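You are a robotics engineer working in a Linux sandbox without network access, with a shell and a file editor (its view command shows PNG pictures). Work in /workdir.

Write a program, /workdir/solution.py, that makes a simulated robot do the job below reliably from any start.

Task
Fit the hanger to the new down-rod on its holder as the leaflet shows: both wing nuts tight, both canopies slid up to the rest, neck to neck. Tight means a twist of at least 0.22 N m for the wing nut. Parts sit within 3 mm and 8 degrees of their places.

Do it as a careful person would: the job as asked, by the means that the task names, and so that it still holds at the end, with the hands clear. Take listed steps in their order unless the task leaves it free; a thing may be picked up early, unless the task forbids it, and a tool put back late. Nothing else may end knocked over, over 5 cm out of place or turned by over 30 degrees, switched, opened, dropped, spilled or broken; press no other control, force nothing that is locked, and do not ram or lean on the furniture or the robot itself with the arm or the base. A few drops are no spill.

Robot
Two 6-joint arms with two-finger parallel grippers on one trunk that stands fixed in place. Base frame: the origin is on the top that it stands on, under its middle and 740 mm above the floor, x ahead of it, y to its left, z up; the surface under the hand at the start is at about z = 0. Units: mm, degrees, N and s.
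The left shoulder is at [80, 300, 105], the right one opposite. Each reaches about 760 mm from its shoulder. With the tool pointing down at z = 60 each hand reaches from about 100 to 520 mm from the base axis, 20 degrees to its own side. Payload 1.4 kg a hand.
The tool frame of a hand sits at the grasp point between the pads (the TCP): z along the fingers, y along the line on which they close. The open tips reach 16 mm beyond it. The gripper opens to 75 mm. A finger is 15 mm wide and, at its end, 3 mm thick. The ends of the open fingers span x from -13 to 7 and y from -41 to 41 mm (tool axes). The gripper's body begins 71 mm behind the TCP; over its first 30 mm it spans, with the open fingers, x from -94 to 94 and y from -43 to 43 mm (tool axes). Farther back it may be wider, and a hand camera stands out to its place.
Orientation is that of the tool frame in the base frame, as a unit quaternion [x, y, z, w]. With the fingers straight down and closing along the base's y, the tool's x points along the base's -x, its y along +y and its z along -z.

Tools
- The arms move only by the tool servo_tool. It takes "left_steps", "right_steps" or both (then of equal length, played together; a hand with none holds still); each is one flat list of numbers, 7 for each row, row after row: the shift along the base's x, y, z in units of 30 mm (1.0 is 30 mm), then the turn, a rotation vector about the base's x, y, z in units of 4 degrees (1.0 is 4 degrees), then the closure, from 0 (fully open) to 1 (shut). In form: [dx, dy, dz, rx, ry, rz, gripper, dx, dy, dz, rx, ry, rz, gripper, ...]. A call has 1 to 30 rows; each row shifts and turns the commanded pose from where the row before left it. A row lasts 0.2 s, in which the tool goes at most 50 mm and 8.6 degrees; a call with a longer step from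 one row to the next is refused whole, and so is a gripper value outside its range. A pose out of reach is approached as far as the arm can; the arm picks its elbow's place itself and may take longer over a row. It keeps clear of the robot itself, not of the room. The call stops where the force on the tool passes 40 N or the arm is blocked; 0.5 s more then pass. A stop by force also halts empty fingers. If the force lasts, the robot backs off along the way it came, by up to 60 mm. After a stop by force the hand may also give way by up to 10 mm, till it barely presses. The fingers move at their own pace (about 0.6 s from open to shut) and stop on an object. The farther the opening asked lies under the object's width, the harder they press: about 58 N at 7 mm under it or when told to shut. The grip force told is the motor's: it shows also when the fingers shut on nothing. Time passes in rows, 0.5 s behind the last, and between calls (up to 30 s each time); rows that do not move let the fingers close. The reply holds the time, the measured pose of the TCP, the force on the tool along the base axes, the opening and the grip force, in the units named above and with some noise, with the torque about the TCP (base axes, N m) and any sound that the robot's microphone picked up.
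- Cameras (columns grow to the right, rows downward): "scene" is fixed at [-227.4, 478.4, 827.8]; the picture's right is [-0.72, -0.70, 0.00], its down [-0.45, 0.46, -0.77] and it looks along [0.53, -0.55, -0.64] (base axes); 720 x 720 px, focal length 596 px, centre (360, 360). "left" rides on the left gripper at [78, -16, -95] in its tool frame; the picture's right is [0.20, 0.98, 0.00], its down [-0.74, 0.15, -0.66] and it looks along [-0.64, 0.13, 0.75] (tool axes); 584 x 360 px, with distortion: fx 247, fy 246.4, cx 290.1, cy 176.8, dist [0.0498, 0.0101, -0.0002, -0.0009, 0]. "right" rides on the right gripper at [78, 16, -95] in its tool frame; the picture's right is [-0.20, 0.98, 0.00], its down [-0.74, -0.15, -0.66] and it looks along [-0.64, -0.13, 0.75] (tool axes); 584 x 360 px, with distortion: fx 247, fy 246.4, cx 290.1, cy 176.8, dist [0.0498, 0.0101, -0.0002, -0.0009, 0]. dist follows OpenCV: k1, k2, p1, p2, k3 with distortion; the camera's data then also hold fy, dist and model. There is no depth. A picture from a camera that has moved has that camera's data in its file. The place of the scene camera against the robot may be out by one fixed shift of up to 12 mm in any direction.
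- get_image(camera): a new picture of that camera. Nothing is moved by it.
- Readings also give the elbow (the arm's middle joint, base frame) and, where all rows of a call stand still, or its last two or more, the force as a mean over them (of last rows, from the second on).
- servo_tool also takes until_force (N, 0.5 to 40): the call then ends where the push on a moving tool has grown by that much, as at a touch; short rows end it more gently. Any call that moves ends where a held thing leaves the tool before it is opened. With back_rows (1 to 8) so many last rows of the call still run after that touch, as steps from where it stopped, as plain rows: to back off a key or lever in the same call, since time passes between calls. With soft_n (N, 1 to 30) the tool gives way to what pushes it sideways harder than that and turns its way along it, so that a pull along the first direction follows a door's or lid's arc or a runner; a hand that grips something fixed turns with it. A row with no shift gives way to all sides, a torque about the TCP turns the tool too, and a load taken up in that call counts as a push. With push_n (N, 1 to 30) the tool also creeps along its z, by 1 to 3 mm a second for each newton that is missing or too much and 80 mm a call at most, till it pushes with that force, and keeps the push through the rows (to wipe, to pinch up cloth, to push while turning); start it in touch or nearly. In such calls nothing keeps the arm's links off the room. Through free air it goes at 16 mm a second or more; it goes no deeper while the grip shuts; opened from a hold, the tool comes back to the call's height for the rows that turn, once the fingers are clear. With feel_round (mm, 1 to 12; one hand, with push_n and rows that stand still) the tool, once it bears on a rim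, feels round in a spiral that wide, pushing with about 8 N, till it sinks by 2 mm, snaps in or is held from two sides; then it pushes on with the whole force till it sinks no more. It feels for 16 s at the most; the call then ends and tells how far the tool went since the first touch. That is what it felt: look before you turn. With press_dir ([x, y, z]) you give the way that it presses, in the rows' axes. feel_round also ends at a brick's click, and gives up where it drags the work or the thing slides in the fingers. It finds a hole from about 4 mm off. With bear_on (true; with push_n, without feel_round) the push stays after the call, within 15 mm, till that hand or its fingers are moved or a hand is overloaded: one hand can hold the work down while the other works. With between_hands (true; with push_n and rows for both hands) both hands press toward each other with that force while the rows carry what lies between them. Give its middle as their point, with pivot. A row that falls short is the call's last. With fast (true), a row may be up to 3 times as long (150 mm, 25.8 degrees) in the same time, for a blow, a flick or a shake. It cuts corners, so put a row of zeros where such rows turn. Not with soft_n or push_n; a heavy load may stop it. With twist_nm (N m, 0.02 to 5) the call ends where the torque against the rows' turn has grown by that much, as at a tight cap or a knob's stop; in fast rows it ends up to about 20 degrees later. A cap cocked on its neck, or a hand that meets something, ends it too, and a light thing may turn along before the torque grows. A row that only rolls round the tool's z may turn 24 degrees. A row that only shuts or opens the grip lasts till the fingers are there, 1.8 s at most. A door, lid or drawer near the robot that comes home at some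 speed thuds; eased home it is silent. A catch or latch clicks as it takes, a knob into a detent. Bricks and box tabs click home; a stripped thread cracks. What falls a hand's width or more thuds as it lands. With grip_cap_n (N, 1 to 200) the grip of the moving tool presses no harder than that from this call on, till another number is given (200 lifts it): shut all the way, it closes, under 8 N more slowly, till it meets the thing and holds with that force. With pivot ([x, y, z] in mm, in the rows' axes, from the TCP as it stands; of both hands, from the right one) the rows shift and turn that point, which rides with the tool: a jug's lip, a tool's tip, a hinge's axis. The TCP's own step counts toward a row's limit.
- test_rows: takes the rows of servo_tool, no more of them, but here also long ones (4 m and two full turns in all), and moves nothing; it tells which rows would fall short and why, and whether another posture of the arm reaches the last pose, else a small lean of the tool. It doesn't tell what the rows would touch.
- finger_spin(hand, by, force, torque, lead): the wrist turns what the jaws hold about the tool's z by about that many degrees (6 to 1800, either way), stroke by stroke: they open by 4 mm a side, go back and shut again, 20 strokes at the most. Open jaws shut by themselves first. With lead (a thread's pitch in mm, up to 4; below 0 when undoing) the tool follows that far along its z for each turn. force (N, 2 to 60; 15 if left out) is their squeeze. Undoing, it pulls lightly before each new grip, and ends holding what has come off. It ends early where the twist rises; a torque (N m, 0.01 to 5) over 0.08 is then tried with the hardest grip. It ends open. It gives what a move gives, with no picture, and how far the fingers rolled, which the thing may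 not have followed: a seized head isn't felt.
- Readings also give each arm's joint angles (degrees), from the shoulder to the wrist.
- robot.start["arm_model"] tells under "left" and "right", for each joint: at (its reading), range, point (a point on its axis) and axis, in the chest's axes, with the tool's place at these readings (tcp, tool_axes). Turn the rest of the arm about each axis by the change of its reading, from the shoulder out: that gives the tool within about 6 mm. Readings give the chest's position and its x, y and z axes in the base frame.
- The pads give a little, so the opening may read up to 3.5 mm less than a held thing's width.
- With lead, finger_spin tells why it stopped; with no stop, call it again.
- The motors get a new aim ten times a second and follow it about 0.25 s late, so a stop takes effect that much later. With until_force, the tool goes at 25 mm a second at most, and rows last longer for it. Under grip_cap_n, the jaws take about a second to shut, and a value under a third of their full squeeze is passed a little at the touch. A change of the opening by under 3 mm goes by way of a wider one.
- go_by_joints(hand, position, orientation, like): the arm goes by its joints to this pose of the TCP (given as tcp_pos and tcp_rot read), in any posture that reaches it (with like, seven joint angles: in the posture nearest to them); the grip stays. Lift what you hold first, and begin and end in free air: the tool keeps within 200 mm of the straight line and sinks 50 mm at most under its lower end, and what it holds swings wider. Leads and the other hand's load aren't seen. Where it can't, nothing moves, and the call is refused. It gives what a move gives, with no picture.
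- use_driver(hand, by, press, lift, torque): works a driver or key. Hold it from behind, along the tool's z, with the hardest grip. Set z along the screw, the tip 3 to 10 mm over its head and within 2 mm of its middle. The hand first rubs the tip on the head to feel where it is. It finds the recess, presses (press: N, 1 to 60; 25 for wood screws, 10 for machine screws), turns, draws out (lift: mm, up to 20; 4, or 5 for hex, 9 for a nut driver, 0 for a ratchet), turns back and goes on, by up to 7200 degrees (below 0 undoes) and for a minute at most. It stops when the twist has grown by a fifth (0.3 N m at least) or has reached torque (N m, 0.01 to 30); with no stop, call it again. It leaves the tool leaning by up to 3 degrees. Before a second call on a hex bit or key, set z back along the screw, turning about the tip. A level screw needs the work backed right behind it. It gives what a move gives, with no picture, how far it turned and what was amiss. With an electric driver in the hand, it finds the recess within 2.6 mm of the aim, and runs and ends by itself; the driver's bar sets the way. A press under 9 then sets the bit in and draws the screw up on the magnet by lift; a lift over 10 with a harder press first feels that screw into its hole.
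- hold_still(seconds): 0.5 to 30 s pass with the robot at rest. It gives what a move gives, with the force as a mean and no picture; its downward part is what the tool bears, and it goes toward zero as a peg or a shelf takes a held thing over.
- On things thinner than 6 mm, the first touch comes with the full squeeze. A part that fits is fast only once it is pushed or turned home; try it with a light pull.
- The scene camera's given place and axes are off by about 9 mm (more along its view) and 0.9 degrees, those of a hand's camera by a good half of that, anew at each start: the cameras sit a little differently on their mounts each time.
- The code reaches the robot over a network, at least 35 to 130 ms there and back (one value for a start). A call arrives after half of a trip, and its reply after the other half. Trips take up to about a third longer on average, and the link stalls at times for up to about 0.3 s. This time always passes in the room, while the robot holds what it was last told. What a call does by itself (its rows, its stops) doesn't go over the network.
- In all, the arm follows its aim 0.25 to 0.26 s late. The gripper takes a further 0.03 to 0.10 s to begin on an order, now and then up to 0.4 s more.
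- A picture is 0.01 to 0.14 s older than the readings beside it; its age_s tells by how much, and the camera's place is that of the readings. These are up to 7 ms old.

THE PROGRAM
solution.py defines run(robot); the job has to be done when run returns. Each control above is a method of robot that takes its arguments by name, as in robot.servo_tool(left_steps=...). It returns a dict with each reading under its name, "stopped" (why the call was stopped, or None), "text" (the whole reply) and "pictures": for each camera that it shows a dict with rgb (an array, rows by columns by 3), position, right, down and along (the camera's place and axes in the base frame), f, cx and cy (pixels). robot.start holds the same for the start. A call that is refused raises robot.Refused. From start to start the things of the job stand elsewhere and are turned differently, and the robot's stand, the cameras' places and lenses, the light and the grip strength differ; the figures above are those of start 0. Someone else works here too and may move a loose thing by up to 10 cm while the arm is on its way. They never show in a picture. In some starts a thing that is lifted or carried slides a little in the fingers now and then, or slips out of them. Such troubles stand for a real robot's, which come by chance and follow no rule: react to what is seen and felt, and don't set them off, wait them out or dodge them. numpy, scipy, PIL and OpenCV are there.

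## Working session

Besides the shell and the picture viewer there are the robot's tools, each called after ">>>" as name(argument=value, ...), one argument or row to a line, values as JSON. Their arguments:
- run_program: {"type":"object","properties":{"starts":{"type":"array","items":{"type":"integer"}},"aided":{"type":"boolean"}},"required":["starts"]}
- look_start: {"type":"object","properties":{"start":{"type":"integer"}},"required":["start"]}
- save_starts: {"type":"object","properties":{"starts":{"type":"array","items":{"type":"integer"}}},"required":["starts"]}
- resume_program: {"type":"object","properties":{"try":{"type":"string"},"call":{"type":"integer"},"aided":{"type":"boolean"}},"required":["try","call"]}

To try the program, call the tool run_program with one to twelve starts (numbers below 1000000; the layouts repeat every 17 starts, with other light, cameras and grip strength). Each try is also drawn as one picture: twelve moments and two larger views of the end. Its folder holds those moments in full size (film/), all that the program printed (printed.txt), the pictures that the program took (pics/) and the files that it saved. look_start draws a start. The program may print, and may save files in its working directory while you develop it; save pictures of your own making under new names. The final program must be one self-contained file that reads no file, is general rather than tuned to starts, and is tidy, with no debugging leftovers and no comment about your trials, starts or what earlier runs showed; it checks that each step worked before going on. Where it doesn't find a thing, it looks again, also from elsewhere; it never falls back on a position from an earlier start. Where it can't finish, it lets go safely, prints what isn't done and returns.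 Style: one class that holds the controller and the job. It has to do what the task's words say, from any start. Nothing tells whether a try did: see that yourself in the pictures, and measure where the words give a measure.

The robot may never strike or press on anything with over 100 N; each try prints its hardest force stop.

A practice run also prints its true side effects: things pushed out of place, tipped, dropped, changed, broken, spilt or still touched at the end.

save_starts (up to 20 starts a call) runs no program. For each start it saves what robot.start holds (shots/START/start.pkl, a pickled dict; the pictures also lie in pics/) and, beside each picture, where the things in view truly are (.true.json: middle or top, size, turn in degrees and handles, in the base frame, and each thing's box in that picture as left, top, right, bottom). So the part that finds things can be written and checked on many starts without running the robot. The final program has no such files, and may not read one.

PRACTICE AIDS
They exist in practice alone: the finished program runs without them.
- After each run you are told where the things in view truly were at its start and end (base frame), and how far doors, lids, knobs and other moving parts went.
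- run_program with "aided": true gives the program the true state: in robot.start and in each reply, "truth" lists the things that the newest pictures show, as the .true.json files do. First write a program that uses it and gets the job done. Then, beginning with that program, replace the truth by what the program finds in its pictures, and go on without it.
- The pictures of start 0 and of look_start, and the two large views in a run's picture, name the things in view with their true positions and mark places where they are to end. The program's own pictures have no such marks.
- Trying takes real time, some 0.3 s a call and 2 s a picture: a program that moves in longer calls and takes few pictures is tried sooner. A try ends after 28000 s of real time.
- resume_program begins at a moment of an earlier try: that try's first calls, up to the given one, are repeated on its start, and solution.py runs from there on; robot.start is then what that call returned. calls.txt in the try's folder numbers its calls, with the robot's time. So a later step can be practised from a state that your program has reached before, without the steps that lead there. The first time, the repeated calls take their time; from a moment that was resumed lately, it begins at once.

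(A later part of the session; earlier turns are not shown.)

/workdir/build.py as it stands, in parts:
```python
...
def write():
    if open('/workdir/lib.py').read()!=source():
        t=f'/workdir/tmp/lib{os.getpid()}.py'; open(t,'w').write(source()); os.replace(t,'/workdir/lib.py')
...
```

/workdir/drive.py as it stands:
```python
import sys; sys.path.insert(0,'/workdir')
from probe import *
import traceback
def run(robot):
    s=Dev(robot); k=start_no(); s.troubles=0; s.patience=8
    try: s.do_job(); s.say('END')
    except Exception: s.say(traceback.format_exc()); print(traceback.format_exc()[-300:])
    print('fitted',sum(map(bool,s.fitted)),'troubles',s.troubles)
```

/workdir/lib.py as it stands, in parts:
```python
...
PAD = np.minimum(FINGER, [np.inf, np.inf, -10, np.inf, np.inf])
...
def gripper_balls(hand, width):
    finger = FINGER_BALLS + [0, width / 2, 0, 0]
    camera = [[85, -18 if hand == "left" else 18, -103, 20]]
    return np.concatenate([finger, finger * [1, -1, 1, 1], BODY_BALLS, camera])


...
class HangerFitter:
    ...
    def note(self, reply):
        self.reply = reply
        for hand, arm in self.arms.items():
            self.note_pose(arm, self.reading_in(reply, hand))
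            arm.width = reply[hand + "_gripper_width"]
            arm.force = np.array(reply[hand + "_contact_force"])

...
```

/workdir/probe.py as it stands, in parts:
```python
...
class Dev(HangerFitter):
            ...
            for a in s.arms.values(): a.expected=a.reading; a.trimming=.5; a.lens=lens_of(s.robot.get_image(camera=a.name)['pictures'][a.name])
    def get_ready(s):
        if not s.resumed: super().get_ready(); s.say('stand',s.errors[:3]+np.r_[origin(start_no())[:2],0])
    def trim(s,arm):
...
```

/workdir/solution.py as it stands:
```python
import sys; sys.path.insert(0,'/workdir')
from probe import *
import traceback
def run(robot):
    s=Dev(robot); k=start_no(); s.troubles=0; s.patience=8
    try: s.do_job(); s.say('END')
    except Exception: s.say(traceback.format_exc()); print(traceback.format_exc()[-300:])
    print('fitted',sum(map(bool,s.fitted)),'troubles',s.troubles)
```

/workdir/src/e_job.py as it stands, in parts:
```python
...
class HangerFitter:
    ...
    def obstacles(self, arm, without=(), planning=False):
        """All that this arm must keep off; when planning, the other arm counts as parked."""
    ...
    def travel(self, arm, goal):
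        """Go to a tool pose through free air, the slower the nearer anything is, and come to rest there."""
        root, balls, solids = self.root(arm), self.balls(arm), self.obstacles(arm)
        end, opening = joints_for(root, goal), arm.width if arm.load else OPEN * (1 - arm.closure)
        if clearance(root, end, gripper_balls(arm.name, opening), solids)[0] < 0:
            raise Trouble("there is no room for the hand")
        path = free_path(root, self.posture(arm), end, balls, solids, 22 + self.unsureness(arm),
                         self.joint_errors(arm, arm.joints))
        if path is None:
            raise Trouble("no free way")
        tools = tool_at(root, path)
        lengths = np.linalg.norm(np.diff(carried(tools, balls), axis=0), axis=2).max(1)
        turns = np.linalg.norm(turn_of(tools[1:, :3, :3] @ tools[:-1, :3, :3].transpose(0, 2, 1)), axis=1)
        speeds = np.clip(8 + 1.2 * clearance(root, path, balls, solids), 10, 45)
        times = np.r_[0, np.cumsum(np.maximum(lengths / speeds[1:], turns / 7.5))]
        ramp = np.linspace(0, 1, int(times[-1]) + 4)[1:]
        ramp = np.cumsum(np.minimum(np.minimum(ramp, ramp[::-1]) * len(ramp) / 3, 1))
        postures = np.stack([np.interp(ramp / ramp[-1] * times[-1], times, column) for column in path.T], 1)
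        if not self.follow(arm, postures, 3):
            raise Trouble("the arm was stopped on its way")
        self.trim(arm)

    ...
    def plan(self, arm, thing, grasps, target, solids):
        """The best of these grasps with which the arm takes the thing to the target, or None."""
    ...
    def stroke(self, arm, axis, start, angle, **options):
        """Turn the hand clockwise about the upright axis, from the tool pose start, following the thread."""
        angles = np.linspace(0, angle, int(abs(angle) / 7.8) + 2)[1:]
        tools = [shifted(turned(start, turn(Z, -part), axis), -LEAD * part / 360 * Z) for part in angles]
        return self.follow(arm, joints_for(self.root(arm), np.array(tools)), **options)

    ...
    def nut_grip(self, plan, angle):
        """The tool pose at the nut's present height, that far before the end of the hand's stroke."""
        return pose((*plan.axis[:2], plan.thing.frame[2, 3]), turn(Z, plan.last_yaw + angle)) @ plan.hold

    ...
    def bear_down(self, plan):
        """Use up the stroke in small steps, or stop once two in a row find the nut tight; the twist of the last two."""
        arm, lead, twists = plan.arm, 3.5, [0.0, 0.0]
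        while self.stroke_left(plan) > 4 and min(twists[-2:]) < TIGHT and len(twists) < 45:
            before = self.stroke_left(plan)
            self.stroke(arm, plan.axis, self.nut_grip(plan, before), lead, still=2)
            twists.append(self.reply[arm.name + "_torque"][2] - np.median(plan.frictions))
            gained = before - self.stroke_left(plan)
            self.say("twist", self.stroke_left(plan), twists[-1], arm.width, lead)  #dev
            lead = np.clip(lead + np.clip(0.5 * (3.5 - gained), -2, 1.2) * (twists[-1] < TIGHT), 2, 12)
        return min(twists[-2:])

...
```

```bash
cd /workdir; cat build.py; cat chk.py | head -30; sleep 30; tail -3 tmp/pt_a.txt | cut -c1-420; ps aux | grep plantest | head -3 | cut -c1-120; cat src/c_w_finding.py | head -250
```

```text
import glob,os
def source(): return '\n\n'.join(open(f).read().strip('\n')+'\n' for f in sorted(glob.glob('/workdir/src/*.py')))
def write():
    if open('/workdir/lib.py').read()!=source():
        t=f'/workdir/tmp/lib{os.getpid()}.py'; open(t,'w').write(source()); os.replace(t,'/workdir/lib.py')
if __name__=='__main__': write()
import ast,sys,builtins,symtable
src=open(sys.argv[1]).read(); tree=ast.parse(src); top=symtable.symtable(src,'x','exec')
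G={s.get_name() for s in top.get_symbols() if s.is_assigned() or s.is_imported() or s.is_namespace()}; used=set()
def walk(t):
    for s in t.get_symbols():
        if s.is_referenced() and (s.is_global() or t is top):
            used.add(s.get_name())
            if s.get_name() not in G and not hasattr(builtins,s.get_name()): print('undefined',s.get_name(),'in',t.get_name())
        if t.get_type()=='function' and s.is_local() and s.is_assigned() and not s.is_referenced() and not s.get_name().startswith('_') and not any(s.get_name() in [x.get_name() for x in c.get_symbols()] for c in t.get_children()): print('unused local',s.get_name(),'in',t.get_name())
    for c in t.get_children(): walk(c)
walk(top); print('unused globals',G-used)
A=[n for n in ast.walk(tree) if isinstance(n,ast.Attribute)]
meth={m.name for c in tree.body if isinstance(c,ast.ClassDef) for m in c.body if isinstance(m,ast.FunctionDef)}
st={n.attr for n in A if isinstance(n.ctx,ast.Store)}; kw={k.arg for n in ast.walk(tree) if isinstance(n,ast.Call) for k in n.keywords}
print('self?',{n.attr for n in A if isinstance(n.value,ast.Name) and n.value.id=='self' and n.attr not in meth|st})
print('unused methods',meth-{n.attr for n in A}); 
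print('rec?',{n.value.id+'.'+n.attr for n in A if isinstance(n.value,ast.Name) and n.value.id in('plan','arm','thing','view','load','kind','target','nut','found','step','grasps','own') and n.attr not in st|kw})
print('long lines',[i+1 for i,l in enumerate(src.split('\n')) if len(l)>125 and '#dev' not in l][:40])
6 WAY nopy r1.1>|WAY  nut l1.2>[AWK w3.6/12.6 tilt32 lean7 lead0.0 left0]|rod l5.2|nopy l2.3> 17.6
7 bolt r4.2|WAY nopy r2.1>|reel r4.1|nopy r1.4>|nopy r5.2>|nopy r4.4* 18.2
8 WAY nopy r1.9>| nut l4.6 14.2
agent    10168  0.0  0.0   4320  2640 ?        S    04:43   0:00 grep plantest
# --------------------------------------------------------------------------
# Finding loose parts by their colours
# --------------------------------------------------------------------------

MAT_MESH = box(-470, 262, -755, 375, -1, 0, MAT)


def solid_mesh(solids):
    """Boxes round the solids."""
    return joined(*[placed(box(*np.repeat(solid[12:15], 2) * ([-1, 1] * 3), OTHER),
                           pose(solid[:3], solid[3:12].reshape(3, 3).T)) for solid in solids])


def flat_view(view):
    """The view without its lens's distortion."""
    lens = Record(**{**vars(view.lens), "warp": np.zeros(5)})
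    rays = np.dstack([(np.dstack(np.meshgrid(*map(np.arange, lens.size))) + 0.5 - lens.centre) / lens.focal,
                      np.ones(lens.size[::-1])])
    pixels = to_pixels(view.lens, 10 * rays)
    hidden = sample(view.hidden, pixels, cv2.INTER_NEAREST) | ~in_frame(view.lens, pixels, 0)
    return Record(rgb=sample(view.plain, pixels), lens=lens, camera=view.camera, hidden=hidden, screens=view.screens)


def paint(image, view, mesh):
    """Paint the materials of the mesh's faces into a view without distortion."""
    local = placed(mesh, inverse(view.camera))
    front = (np.einsum("ij,ij->i", local.normals, local.quads[:, 0]) < 0) & (local.quads[..., 2].max(1) > 10)
    for quad, material in zip(local.quads[front], local.materials[front]):
        if quad[:, 2].min() < 10:
            quad = np.linspace(quad, np.roll(quad, -1, 0), 200, axis=1).reshape(-1, 3)
            quad = quad[quad[:, 2] > 10]
        if len(quad):
            cv2.fillConvexPoly(image, np.round(to_pixels(view.lens, quad) * 8).astype(np.int32), int(material), shift=3)
    return image


def log_colours(rgb):
    """For each pixel its redness, blueness and brightness, as logarithms."""
    logs = np.log(cv2.GaussianBlur(rgb.astype(np.float32), (0, 0), 0.8) + 6)
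    return cv2.transform(logs, np.array([[1, -1, 0], [0, -1, 1], [0.3, 0.6, 0.1]]))


# For each material its redness, blueness and brightness: the ends of their range, and their scatter. Brightness counts
# against the mat nearby, and so does the mat's own colour; OTHER is the blend at an edge between mat and wood.
SHADES = {MAT: [(-0.02, -0.01, 0.05), (0.02, 0.01, -0.25), (0.03, 0.025, 0.2)],
          WOOD: [(0.09, -0.15, 0), (0.31, -0.46, 0), (0.05, 0.06, 0.7)],
          OTHER: [(-0.2, -0.13, 0), (0.24, -0.31, 0), (0.05, 0.06, 0.7)],
          STEEL: [(0, 0, -0.3), (0, 0, 0.8), (0.055, 0.05, 0.25)],
          BRASS: [(0.05, -0.43, 0), (0.25, -1.45, -0.3), (0.09, 0.09, 0.7)],
          RUBBER: [(0, 0, -0.5), (0, 0, -2), (0.055, 0.05, 0.2)],
          BROWN: [(0.18, -0.1, -0.3), (0.55, -0.5, -1.1), (0.05, 0.06, 0.45)]}
PART_MATERIALS = (STEEL, BRASS, RUBBER, BROWN)
CELL = 2.5
LEVELS = np.array([1.5, 6, 11, 17, 25, 35, 47])


def likeness(colours, material):
    start, end, scatter = np.array(SHADES[material], np.float32)
    along, offset = (end - start) / scatter, (colours - start) / scatter
    offset -= np.clip(offset @ along / (along @ along), 0, 1)[..., None] * along
    return 1 / (1 + np.einsum("...i,...i", offset, offset) / 4) ** 3


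def material_chances(view):
    """For a view without distortion: how surely each pixel shows each part material, and where that can be told."""
    labels = np.full(view.hidden.shape, OTHER, np.uint8)
    for mesh in (MAT_MESH, BENCH_MESH):
        paint(labels, view, mesh)
    labels[(paint(view.hidden * OTHER, view, view.screens) > 0)] = OTHER
    near = {label: cv2.dilate(np.uint8(labels == label), np.ones((7, 7))) for label in (MAT, WOOD, OTHER)}
    mat, colours = (labels == MAT) & (near[WOOD] + near[OTHER] == 0), log_colours(view.rgb)
    if mat.sum() < 1500:
        return None
    paled = np.interp(colours[mat, 2], (4.7, 5.2, 5.5), (1, 0.75, 0.2))
    colours[..., :2] -= np.median(colours[mat, :2] - np.outer(paled, (-0.21, -0.14)), 0)
    weight = np.float32(mat * (0.02 + (colours[..., 0] < -0.04) * (colours[..., 1] > -0.3)))
    sums = cv2.resize(np.dstack([colours * weight[..., None], weight]), None, fx=1 / 8, fy=1 / 8, interpolation=cv2.INTER_AREA)
    sums = cv2.GaussianBlur(sums, (0, 0), 2) + 0.01 * cv2.GaussianBlur(sums, (0, 0), 10)
    nearby = cv2.resize(sums[..., :3] / (sums[..., 3:] + 1e-20), view.lens.size)
    usual = 0.03 + 2 * near[MAT] * likeness(colours - nearby, MAT)
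    colours[..., 2] -= nearby[..., 2]
    usual += near[WOOD] * (2 * likeness(colours, WOOD) + near[MAT] * likeness(colours, OTHER))
    chances = np.dstack([likeness(colours, material) for material in PART_MATERIALS])
    return chances / (chances + usual[..., None]), 1 - near[OTHER]


def ground_under(points):
    """The height of the mat or the wood under each point (x, y)."""
    solids = WOODEN_SOLIDS[WOODEN_SOLIDS[:, 11] > 0.99]
    inside = (np.abs(points[:, None, :2] - solids[:, :2]) < solids[:, 12:14]).all(2)
    return (inside * (solids[:, 2] + solids[:, 14])).max(1)


def colour_map(views, spots):
    """For a grid of cells around the spots and for levels above the ground, how surely the views show each material."""
    axes = [np.arange(low - 15, high + 15, CELL) for low, high in zip(spots.min(0)[:2], spots.max(0)[:2])]
    cells = lattice(*axes)
    cells = np.c_[cells, ground_under(cells)].astype(np.float32)
    sums, weights = np.zeros((len(cells), len(LEVELS), 4), np.float32), np.full((len(cells), len(LEVELS)), 0.25)
    walls = WOODEN_SOLIDS[(WOODEN_SOLIDS[:, 14] > 19) & (WOODEN_SOLIDS[:, 15] == 0)]
    for view in map(flat_view, views):
        found, eye = material_chances(view), view.camera[:3, 3]
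        ranges = np.linalg.norm(cells - eye, axis=1)
        own = np.flatnonzero((ranges < 480) & ((cells - eye) @ view.camera[:3, 2] > 60))
        own = own[in_frame(view.lens, project(view, cells[own]), -20)]
        own = own[~screened(walls, eye[None], cells[own] + 12 * Z)[0]]
        for part in np.array_split(own, len(own) // 30000 + 1) if found and len(own) else ():
            pixels = project(view, cells[part, None] + LEVELS[:, None] * Z)
            weight = in_frame(view.lens, pixels, 1) * sample(found[1], pixels, cv2.INTER_NEAREST)
            weight = weight * np.minimum((280 / ranges[part, None]) ** 3, 1.5)
            sums[part] += sample(found[0], pixels) * weight[..., None]
            weights[part] += weight
    shape = tuple(map(len, axes))
    return Record(cells=cells.reshape(*shape, 3), free=np.ones(shape, bool),
                  chances=np.float32(sums / weights[..., None]).reshape(*shape, len(LEVELS), 4))


def filled(chances, margin, points):
    """For each cell, the mean of the padded chances (levels, rows, columns) at these points from it."""
    rows, columns = np.array(chances.shape[1:]) - 2 * margin
    steps = zip(np.abs(points[:, 2:] - LEVELS).argmin(1), *(np.round(points[:, :2].T / CELL).astype(int) + margin))
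    return sum(chances[level, i:i + rows, j:j + columns] for level, i, j in steps) / len(points)


def proposals(stock, kind):
    """The places where the colour map fills a part of this kind but not its surroundings, with the likeliest poses."""
    margin, chance = int(kind.radius / CELL) + 7, np.random.default_rng(0)
    chances = stock.chances[..., PART_MATERIALS.index(kind.mesh.materials[0])].transpose(2, 0, 1)
    chances = np.pad(chances, ((0, 0), (margin, margin), (margin, margin)))
    frames, scores, rests = [], [], []
    for number, rest in enumerate(kind.rests):
        inside = apply(rest, surface_points(kind.mesh, 70))
        around = apply(rest, surface_points(kind.mesh, 2000)) + ring(circle(10, 2000), 0)
        around = around[distances(moved(kind.solids, rest), around).min(0) > 6]
        around = around[chance.integers(len(around), size=70)]
        period = 360 / kind.turns if abs(rest[2, 2]) > 0.99 else 360
        for yaw in np.linspace(0, period, max(int(period * kind.radius / 450), 1), endpoint=False):
            spin = pose(rotation=turn(Z, yaw))
            scores.append(filled(chances, margin, apply(spin, inside)) - filled(chances, margin, apply(spin, around)))
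            frames.append(spin @ rest)
            rests.append(number)
    scores, rests = np.array(scores), np.array(rests)
    best = scores.max(0) * stock.free
    while best.max() > 0.04:
        peak = np.unravel_index(best.argmax(), best.shape)
        apart = np.linalg.norm(stock.cells[..., :2] - stock.cells[peak][:2], axis=2)
        local, cells = scores[:, apart < 12], stock.cells[apart < 12]
        order = np.argsort(-local.max(1))
        picks = [k for number in range(len(kind.rests)) for k in order[rests[order] == number][:3 if number else 1]]
        yield Record(score=best[peak], frames=[shifted(frames[k], cells[local[k].argmax()]) for k in picks],
                     scores=local.max(1)[picks])
        best *= stock.free & (apart > 12 + kind.radius / 3)


def cross_out(stock, thing):
    """Take the room of a known thing out of the search."""
    cells = stock.cells.reshape(-1, 3)
    near = np.flatnonzero(np.linalg.norm(cells - thing.frame[:3, 3], axis=1) < thing.kind.radius + 30)
    for height in range(2, 90, 6):
        gaps = distances(moved(thing.kind.solids, thing.frame), cells[near] * [1, 1, 0] + height * Z).min(0)
        stock.free.flat[near[gaps < 3]] = False


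def views_on(views, kind, frame, around, count=3):
    """The views that show most of a part at this pose, the nearest first."""
    merits = []
    for view in views:
        local = apply(inverse(view.camera), frame[:3, 3])
        near = local[2] > 40 and np.linalg.norm(local) < 520 and in_frame(view.lens, to_pixels(view.lens, local), -20)
        line = outline(view, kind.mesh, frame, around) if near else None
        merits.append(0 if line is None else len(line.points) * (local[2] / np.linalg.norm(local)) / np.linalg.norm(local))
    return [views[k] for k in np.argsort(merits)[::-1][:count] if merits[k] > 0.3 * max(merits)]


def identify(views, kind, proposal, around):
    """The best fit of the part's edges near the proposed poses, resting flat or leaning on something."""
    views, fits = views_on(views, kind, proposal.frames[0], around, 3 + int(kind.radius / 45)), []
    shift, yaw = 2.2 + kind.corners.max(0) / 12, min(8, 300 / kind.radius)
    tries = [(frame, False, 0.85 if number else 1.0) for number, frame in enumerate(proposal.frames)
             if proposal.scores[number] > 0.6 * proposal.score]
    balls = apply(proposal.frames[0], kind.balls[:, :3]) + 0.5 * Z
    if (distances(WOODEN_SOLIDS, balls) < kind.balls[:, 3] + 4).any():
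        tries += [(shifted(proposal.frames[0], lift * Z), True, 0.8) for lift in (0, 5)]
    for frame, leaning, trust in tries if views else ():
        if leaning:
            spread = seen_from(frame, spread_of(*shift[:2], 4, 18, min(14, 350 / kind.radius), yaw))
            frame, spread = locate(views, kind, frame, spread, around, 1).frame, spread / 3
        else:
            spread = np.c_[seen_from(frame, spread_of(*shift, 0, 0, 0))[:, :3] * [[1], [1], [0.15], [1], [1], [1]],
                           spread_of(0, 0, 0, 0.5, 0.5, yaw / trust ** 4)[:, 3:]]
        fits.append(locate(views, kind, frame, spread, around, 1))
        fits[-1].leaning, fits[-1].merit = leaning, trust * fits[-1].support * fits[-1].share
        if fits[-1].share > 0.8:
            break
    return max(fits, key=lambda found: found.merit, default=None)


def any_way_up(views, kind, place, around):
    """The best fit of a part that has fallen or rolled, and may lie in any attitude near this place."""
    steps, tries = lattice(*[np.arange(-8, 8.1, 2)] * 2, (-2, 1, 4), *[[0]] * 3), []
    for rotation in Rotation.random(max(900 // len(kind.symmetries), 60), random_state=0).as_matrix():
        corners = kind.corners[::3] @ rotation.T + place * [1, 1, 0]
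        frame = pose((*place[:2], (ground_under(corners) - corners[:, 2]).max()), rotation)
        lines = [outline(view, kind.mesh, frame, spacing=4) for view in views]
        scores = trial_scores(views, lines, frame, steps, 1.5) / np.sqrt(sum(len(line.points) for line in lines if line) + 1)
        tries.append((scores.max(), shifted(frame, steps[scores.argmax(), :3])))
    fits = [locate(views, kind, frame, spread_of(2, 2, 2, 12, 12, 12), around, 1)
            for _, frame in sorted(tries, key=lambda entry: -entry[0])[:10]]
    best = max(fits, key=lambda found: found.support * found.share)
    best = locate(views, kind, best.frame, spread_of(1, 1, 1, 4, 4, 4), around, 1)
    best.leaning = True
    return best


def find_holes(views, frame, around):
    """Fit the rod in close views of its ends: its sides first, then how far along and round them its dark holes lie."""
    frame = fit(views, ROD.mesh, frame, seen_from(frame, spread_of(0.1, 2, 2, 0.1, 1, 1)), (6, 4, 2), around, drift=1).frame
    trials = np.array([frame @ pose(shift * X, turn(X, roll)) for shift in range(-36, 37) for roll in range(-90, 90, 5)])
    patch = np.r_[circle(2.2, 8), circle(6.2, 8)]
    patch, scores = np.c_[patch, np.sqrt(9.35 ** 2 - patch[:, 1] ** 2)], 0
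    for view in views:
        red = np.log(cv2.GaussianBlur(view.rgb[..., 0].astype(np.float32), (0, 0), 1) + 10)
        for end, side in lattice((-1, 1), (-1, 1)):
            points = carried(trials, patch * [1, 1, side] + end * ROD_HOLE * X)
            pixels = project(view, points)
            facing = (unit(view.camera[:3, 3] - points[:, 0]) * side * trials[:, :3, 2]).sum(1)
            seen = (in_frame(view.lens, pixels) & (sample(view.hidden, pixels, cv2.INTER_NEAREST) == 0)).all(1)
            inside, rim = np.sort(sample(red, pixels).reshape(-1, 2, 8)).transpose(1, 0, 2)
            scores = scores + seen * np.clip(3 * facing - 1, 0, 1) * np.clip(rim[:, 1] - inside[:, 4], -0.1, 0.7)
    frame = trials[scores.argmax()]
    found = fit(views, ROD.mesh, frame, seen_from(frame, spread_of(1, 1, 1, 4, 0.3, 0.3)), (2, 2), around, drift=1)
    found.leaning = True
    return found


def find_flats(views, frame, around, drift=0.0):
    """The bolt's frame, turned about its shank to where its head's six corners are."""
    spread, yaws = seen_from(frame, spread_of(0.7, 0.7, 0.3, 0.3, 0.3, 0.1)), np.arange(0, 60, 10)
    shares = [fit(views, BOLT.mesh, frame @ pose(rotation=turn(Z, yaw)), spread, (2, 2), around, spacing=1,
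                  keep=lambda line: line.points[:, 2] < -16, drift=drift).share for yaw in yaws]
    return frame @ pose(rotation=turn(Z, heading(shares @ circle(1, len(yaws))) / 6))
```

```bash
cd /workdir; python - <<'E'
s=open('probe.py').read()
s=s.replace("    def get_ready(s):\n","    def note(s,reply):\n        super().note(reply)\n        if reply.get('time_s',0)>2500: raise RuntimeError('time cap')\n    def get_ready(s):\n",1)
open('probe.py','w').write(s)
E
cp drive.py solution.py; python build.py; rm -rf src_023; cp -r src src_023; python -c "import lib"; cat fake.py | head -30
```

```text
import sys,pickle,os,numpy as np,time
sys.path.insert(0,'/workdir')
from lib import *
class Fake:
    def __init__(s,k):
        s.start=pickle.load(open(f'/workdir/shots/{k}/start.pkl','rb')); s.r=dict(s.start); s.rows=0
        s.p={h:pose(s.r[h+'_tcp_pos'],Rotation.from_quat(s.r[h+'_tcp_rot']).as_matrix()) for h in HANDS}
    def servo_tool(s,**k):
        for h in HANDS:
            for r in np.reshape(k.get(h+'_steps',[]),(-1,7)):
                assert np.linalg.norm(r[:3])*30<=50 and np.linalg.norm(r[3:6])*4<=8.6
                s.p[h]=nudged(s.p[h],np.r_[r[:3]*30,r[3:6]*4]); s.rows+=1; s.r[h+'_gripper_width']=75*(1-r[6])
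            s.r[h+'_tcp_pos']=s.p[h][:3,3]; s.r[h+'_tcp_rot']=Rotation.from_matrix(s.p[h][:3,:3]).as_quat()
        s.r['stopped']=None; s.r['text']=''; return dict(s.r)
    def hold_still(s,seconds): return dict(s.r)
    def get_image(s,camera): return dict(pictures={camera:{}})
if __name__=='__main__':
    k=int(sys.argv[1]); d=f'/workdir/tmp/fake_start{k}'; os.makedirs(d,exist_ok=True); os.chdir(d); import solution; r=Fake(k); solution.run(r); print(r.rows,'rows')
```

```bash
cd /workdir; python - <<'E'
p='/workdir/src/e_job.py'; s=open(p).read()
s=s.replace("gripper_balls(arm.name, opening), solids)[0] < 0:","gripper_balls(arm.name, opening), self.obstacles(arm, self.things))[0] < 0:")
s=s.replace("self.stroke(arm, plan.axis, self.nut_grip(plan, before), lead, still=2)","self.stroke(arm, plan.axis, self.nut_grip(plan, before), min(lead, before + 4), still=2)")
open(p,'w').write(s)
E
python build.py; rm -rf src_023; cp -r src src_023; python -c "import lib"
```

```text
(no output)
```

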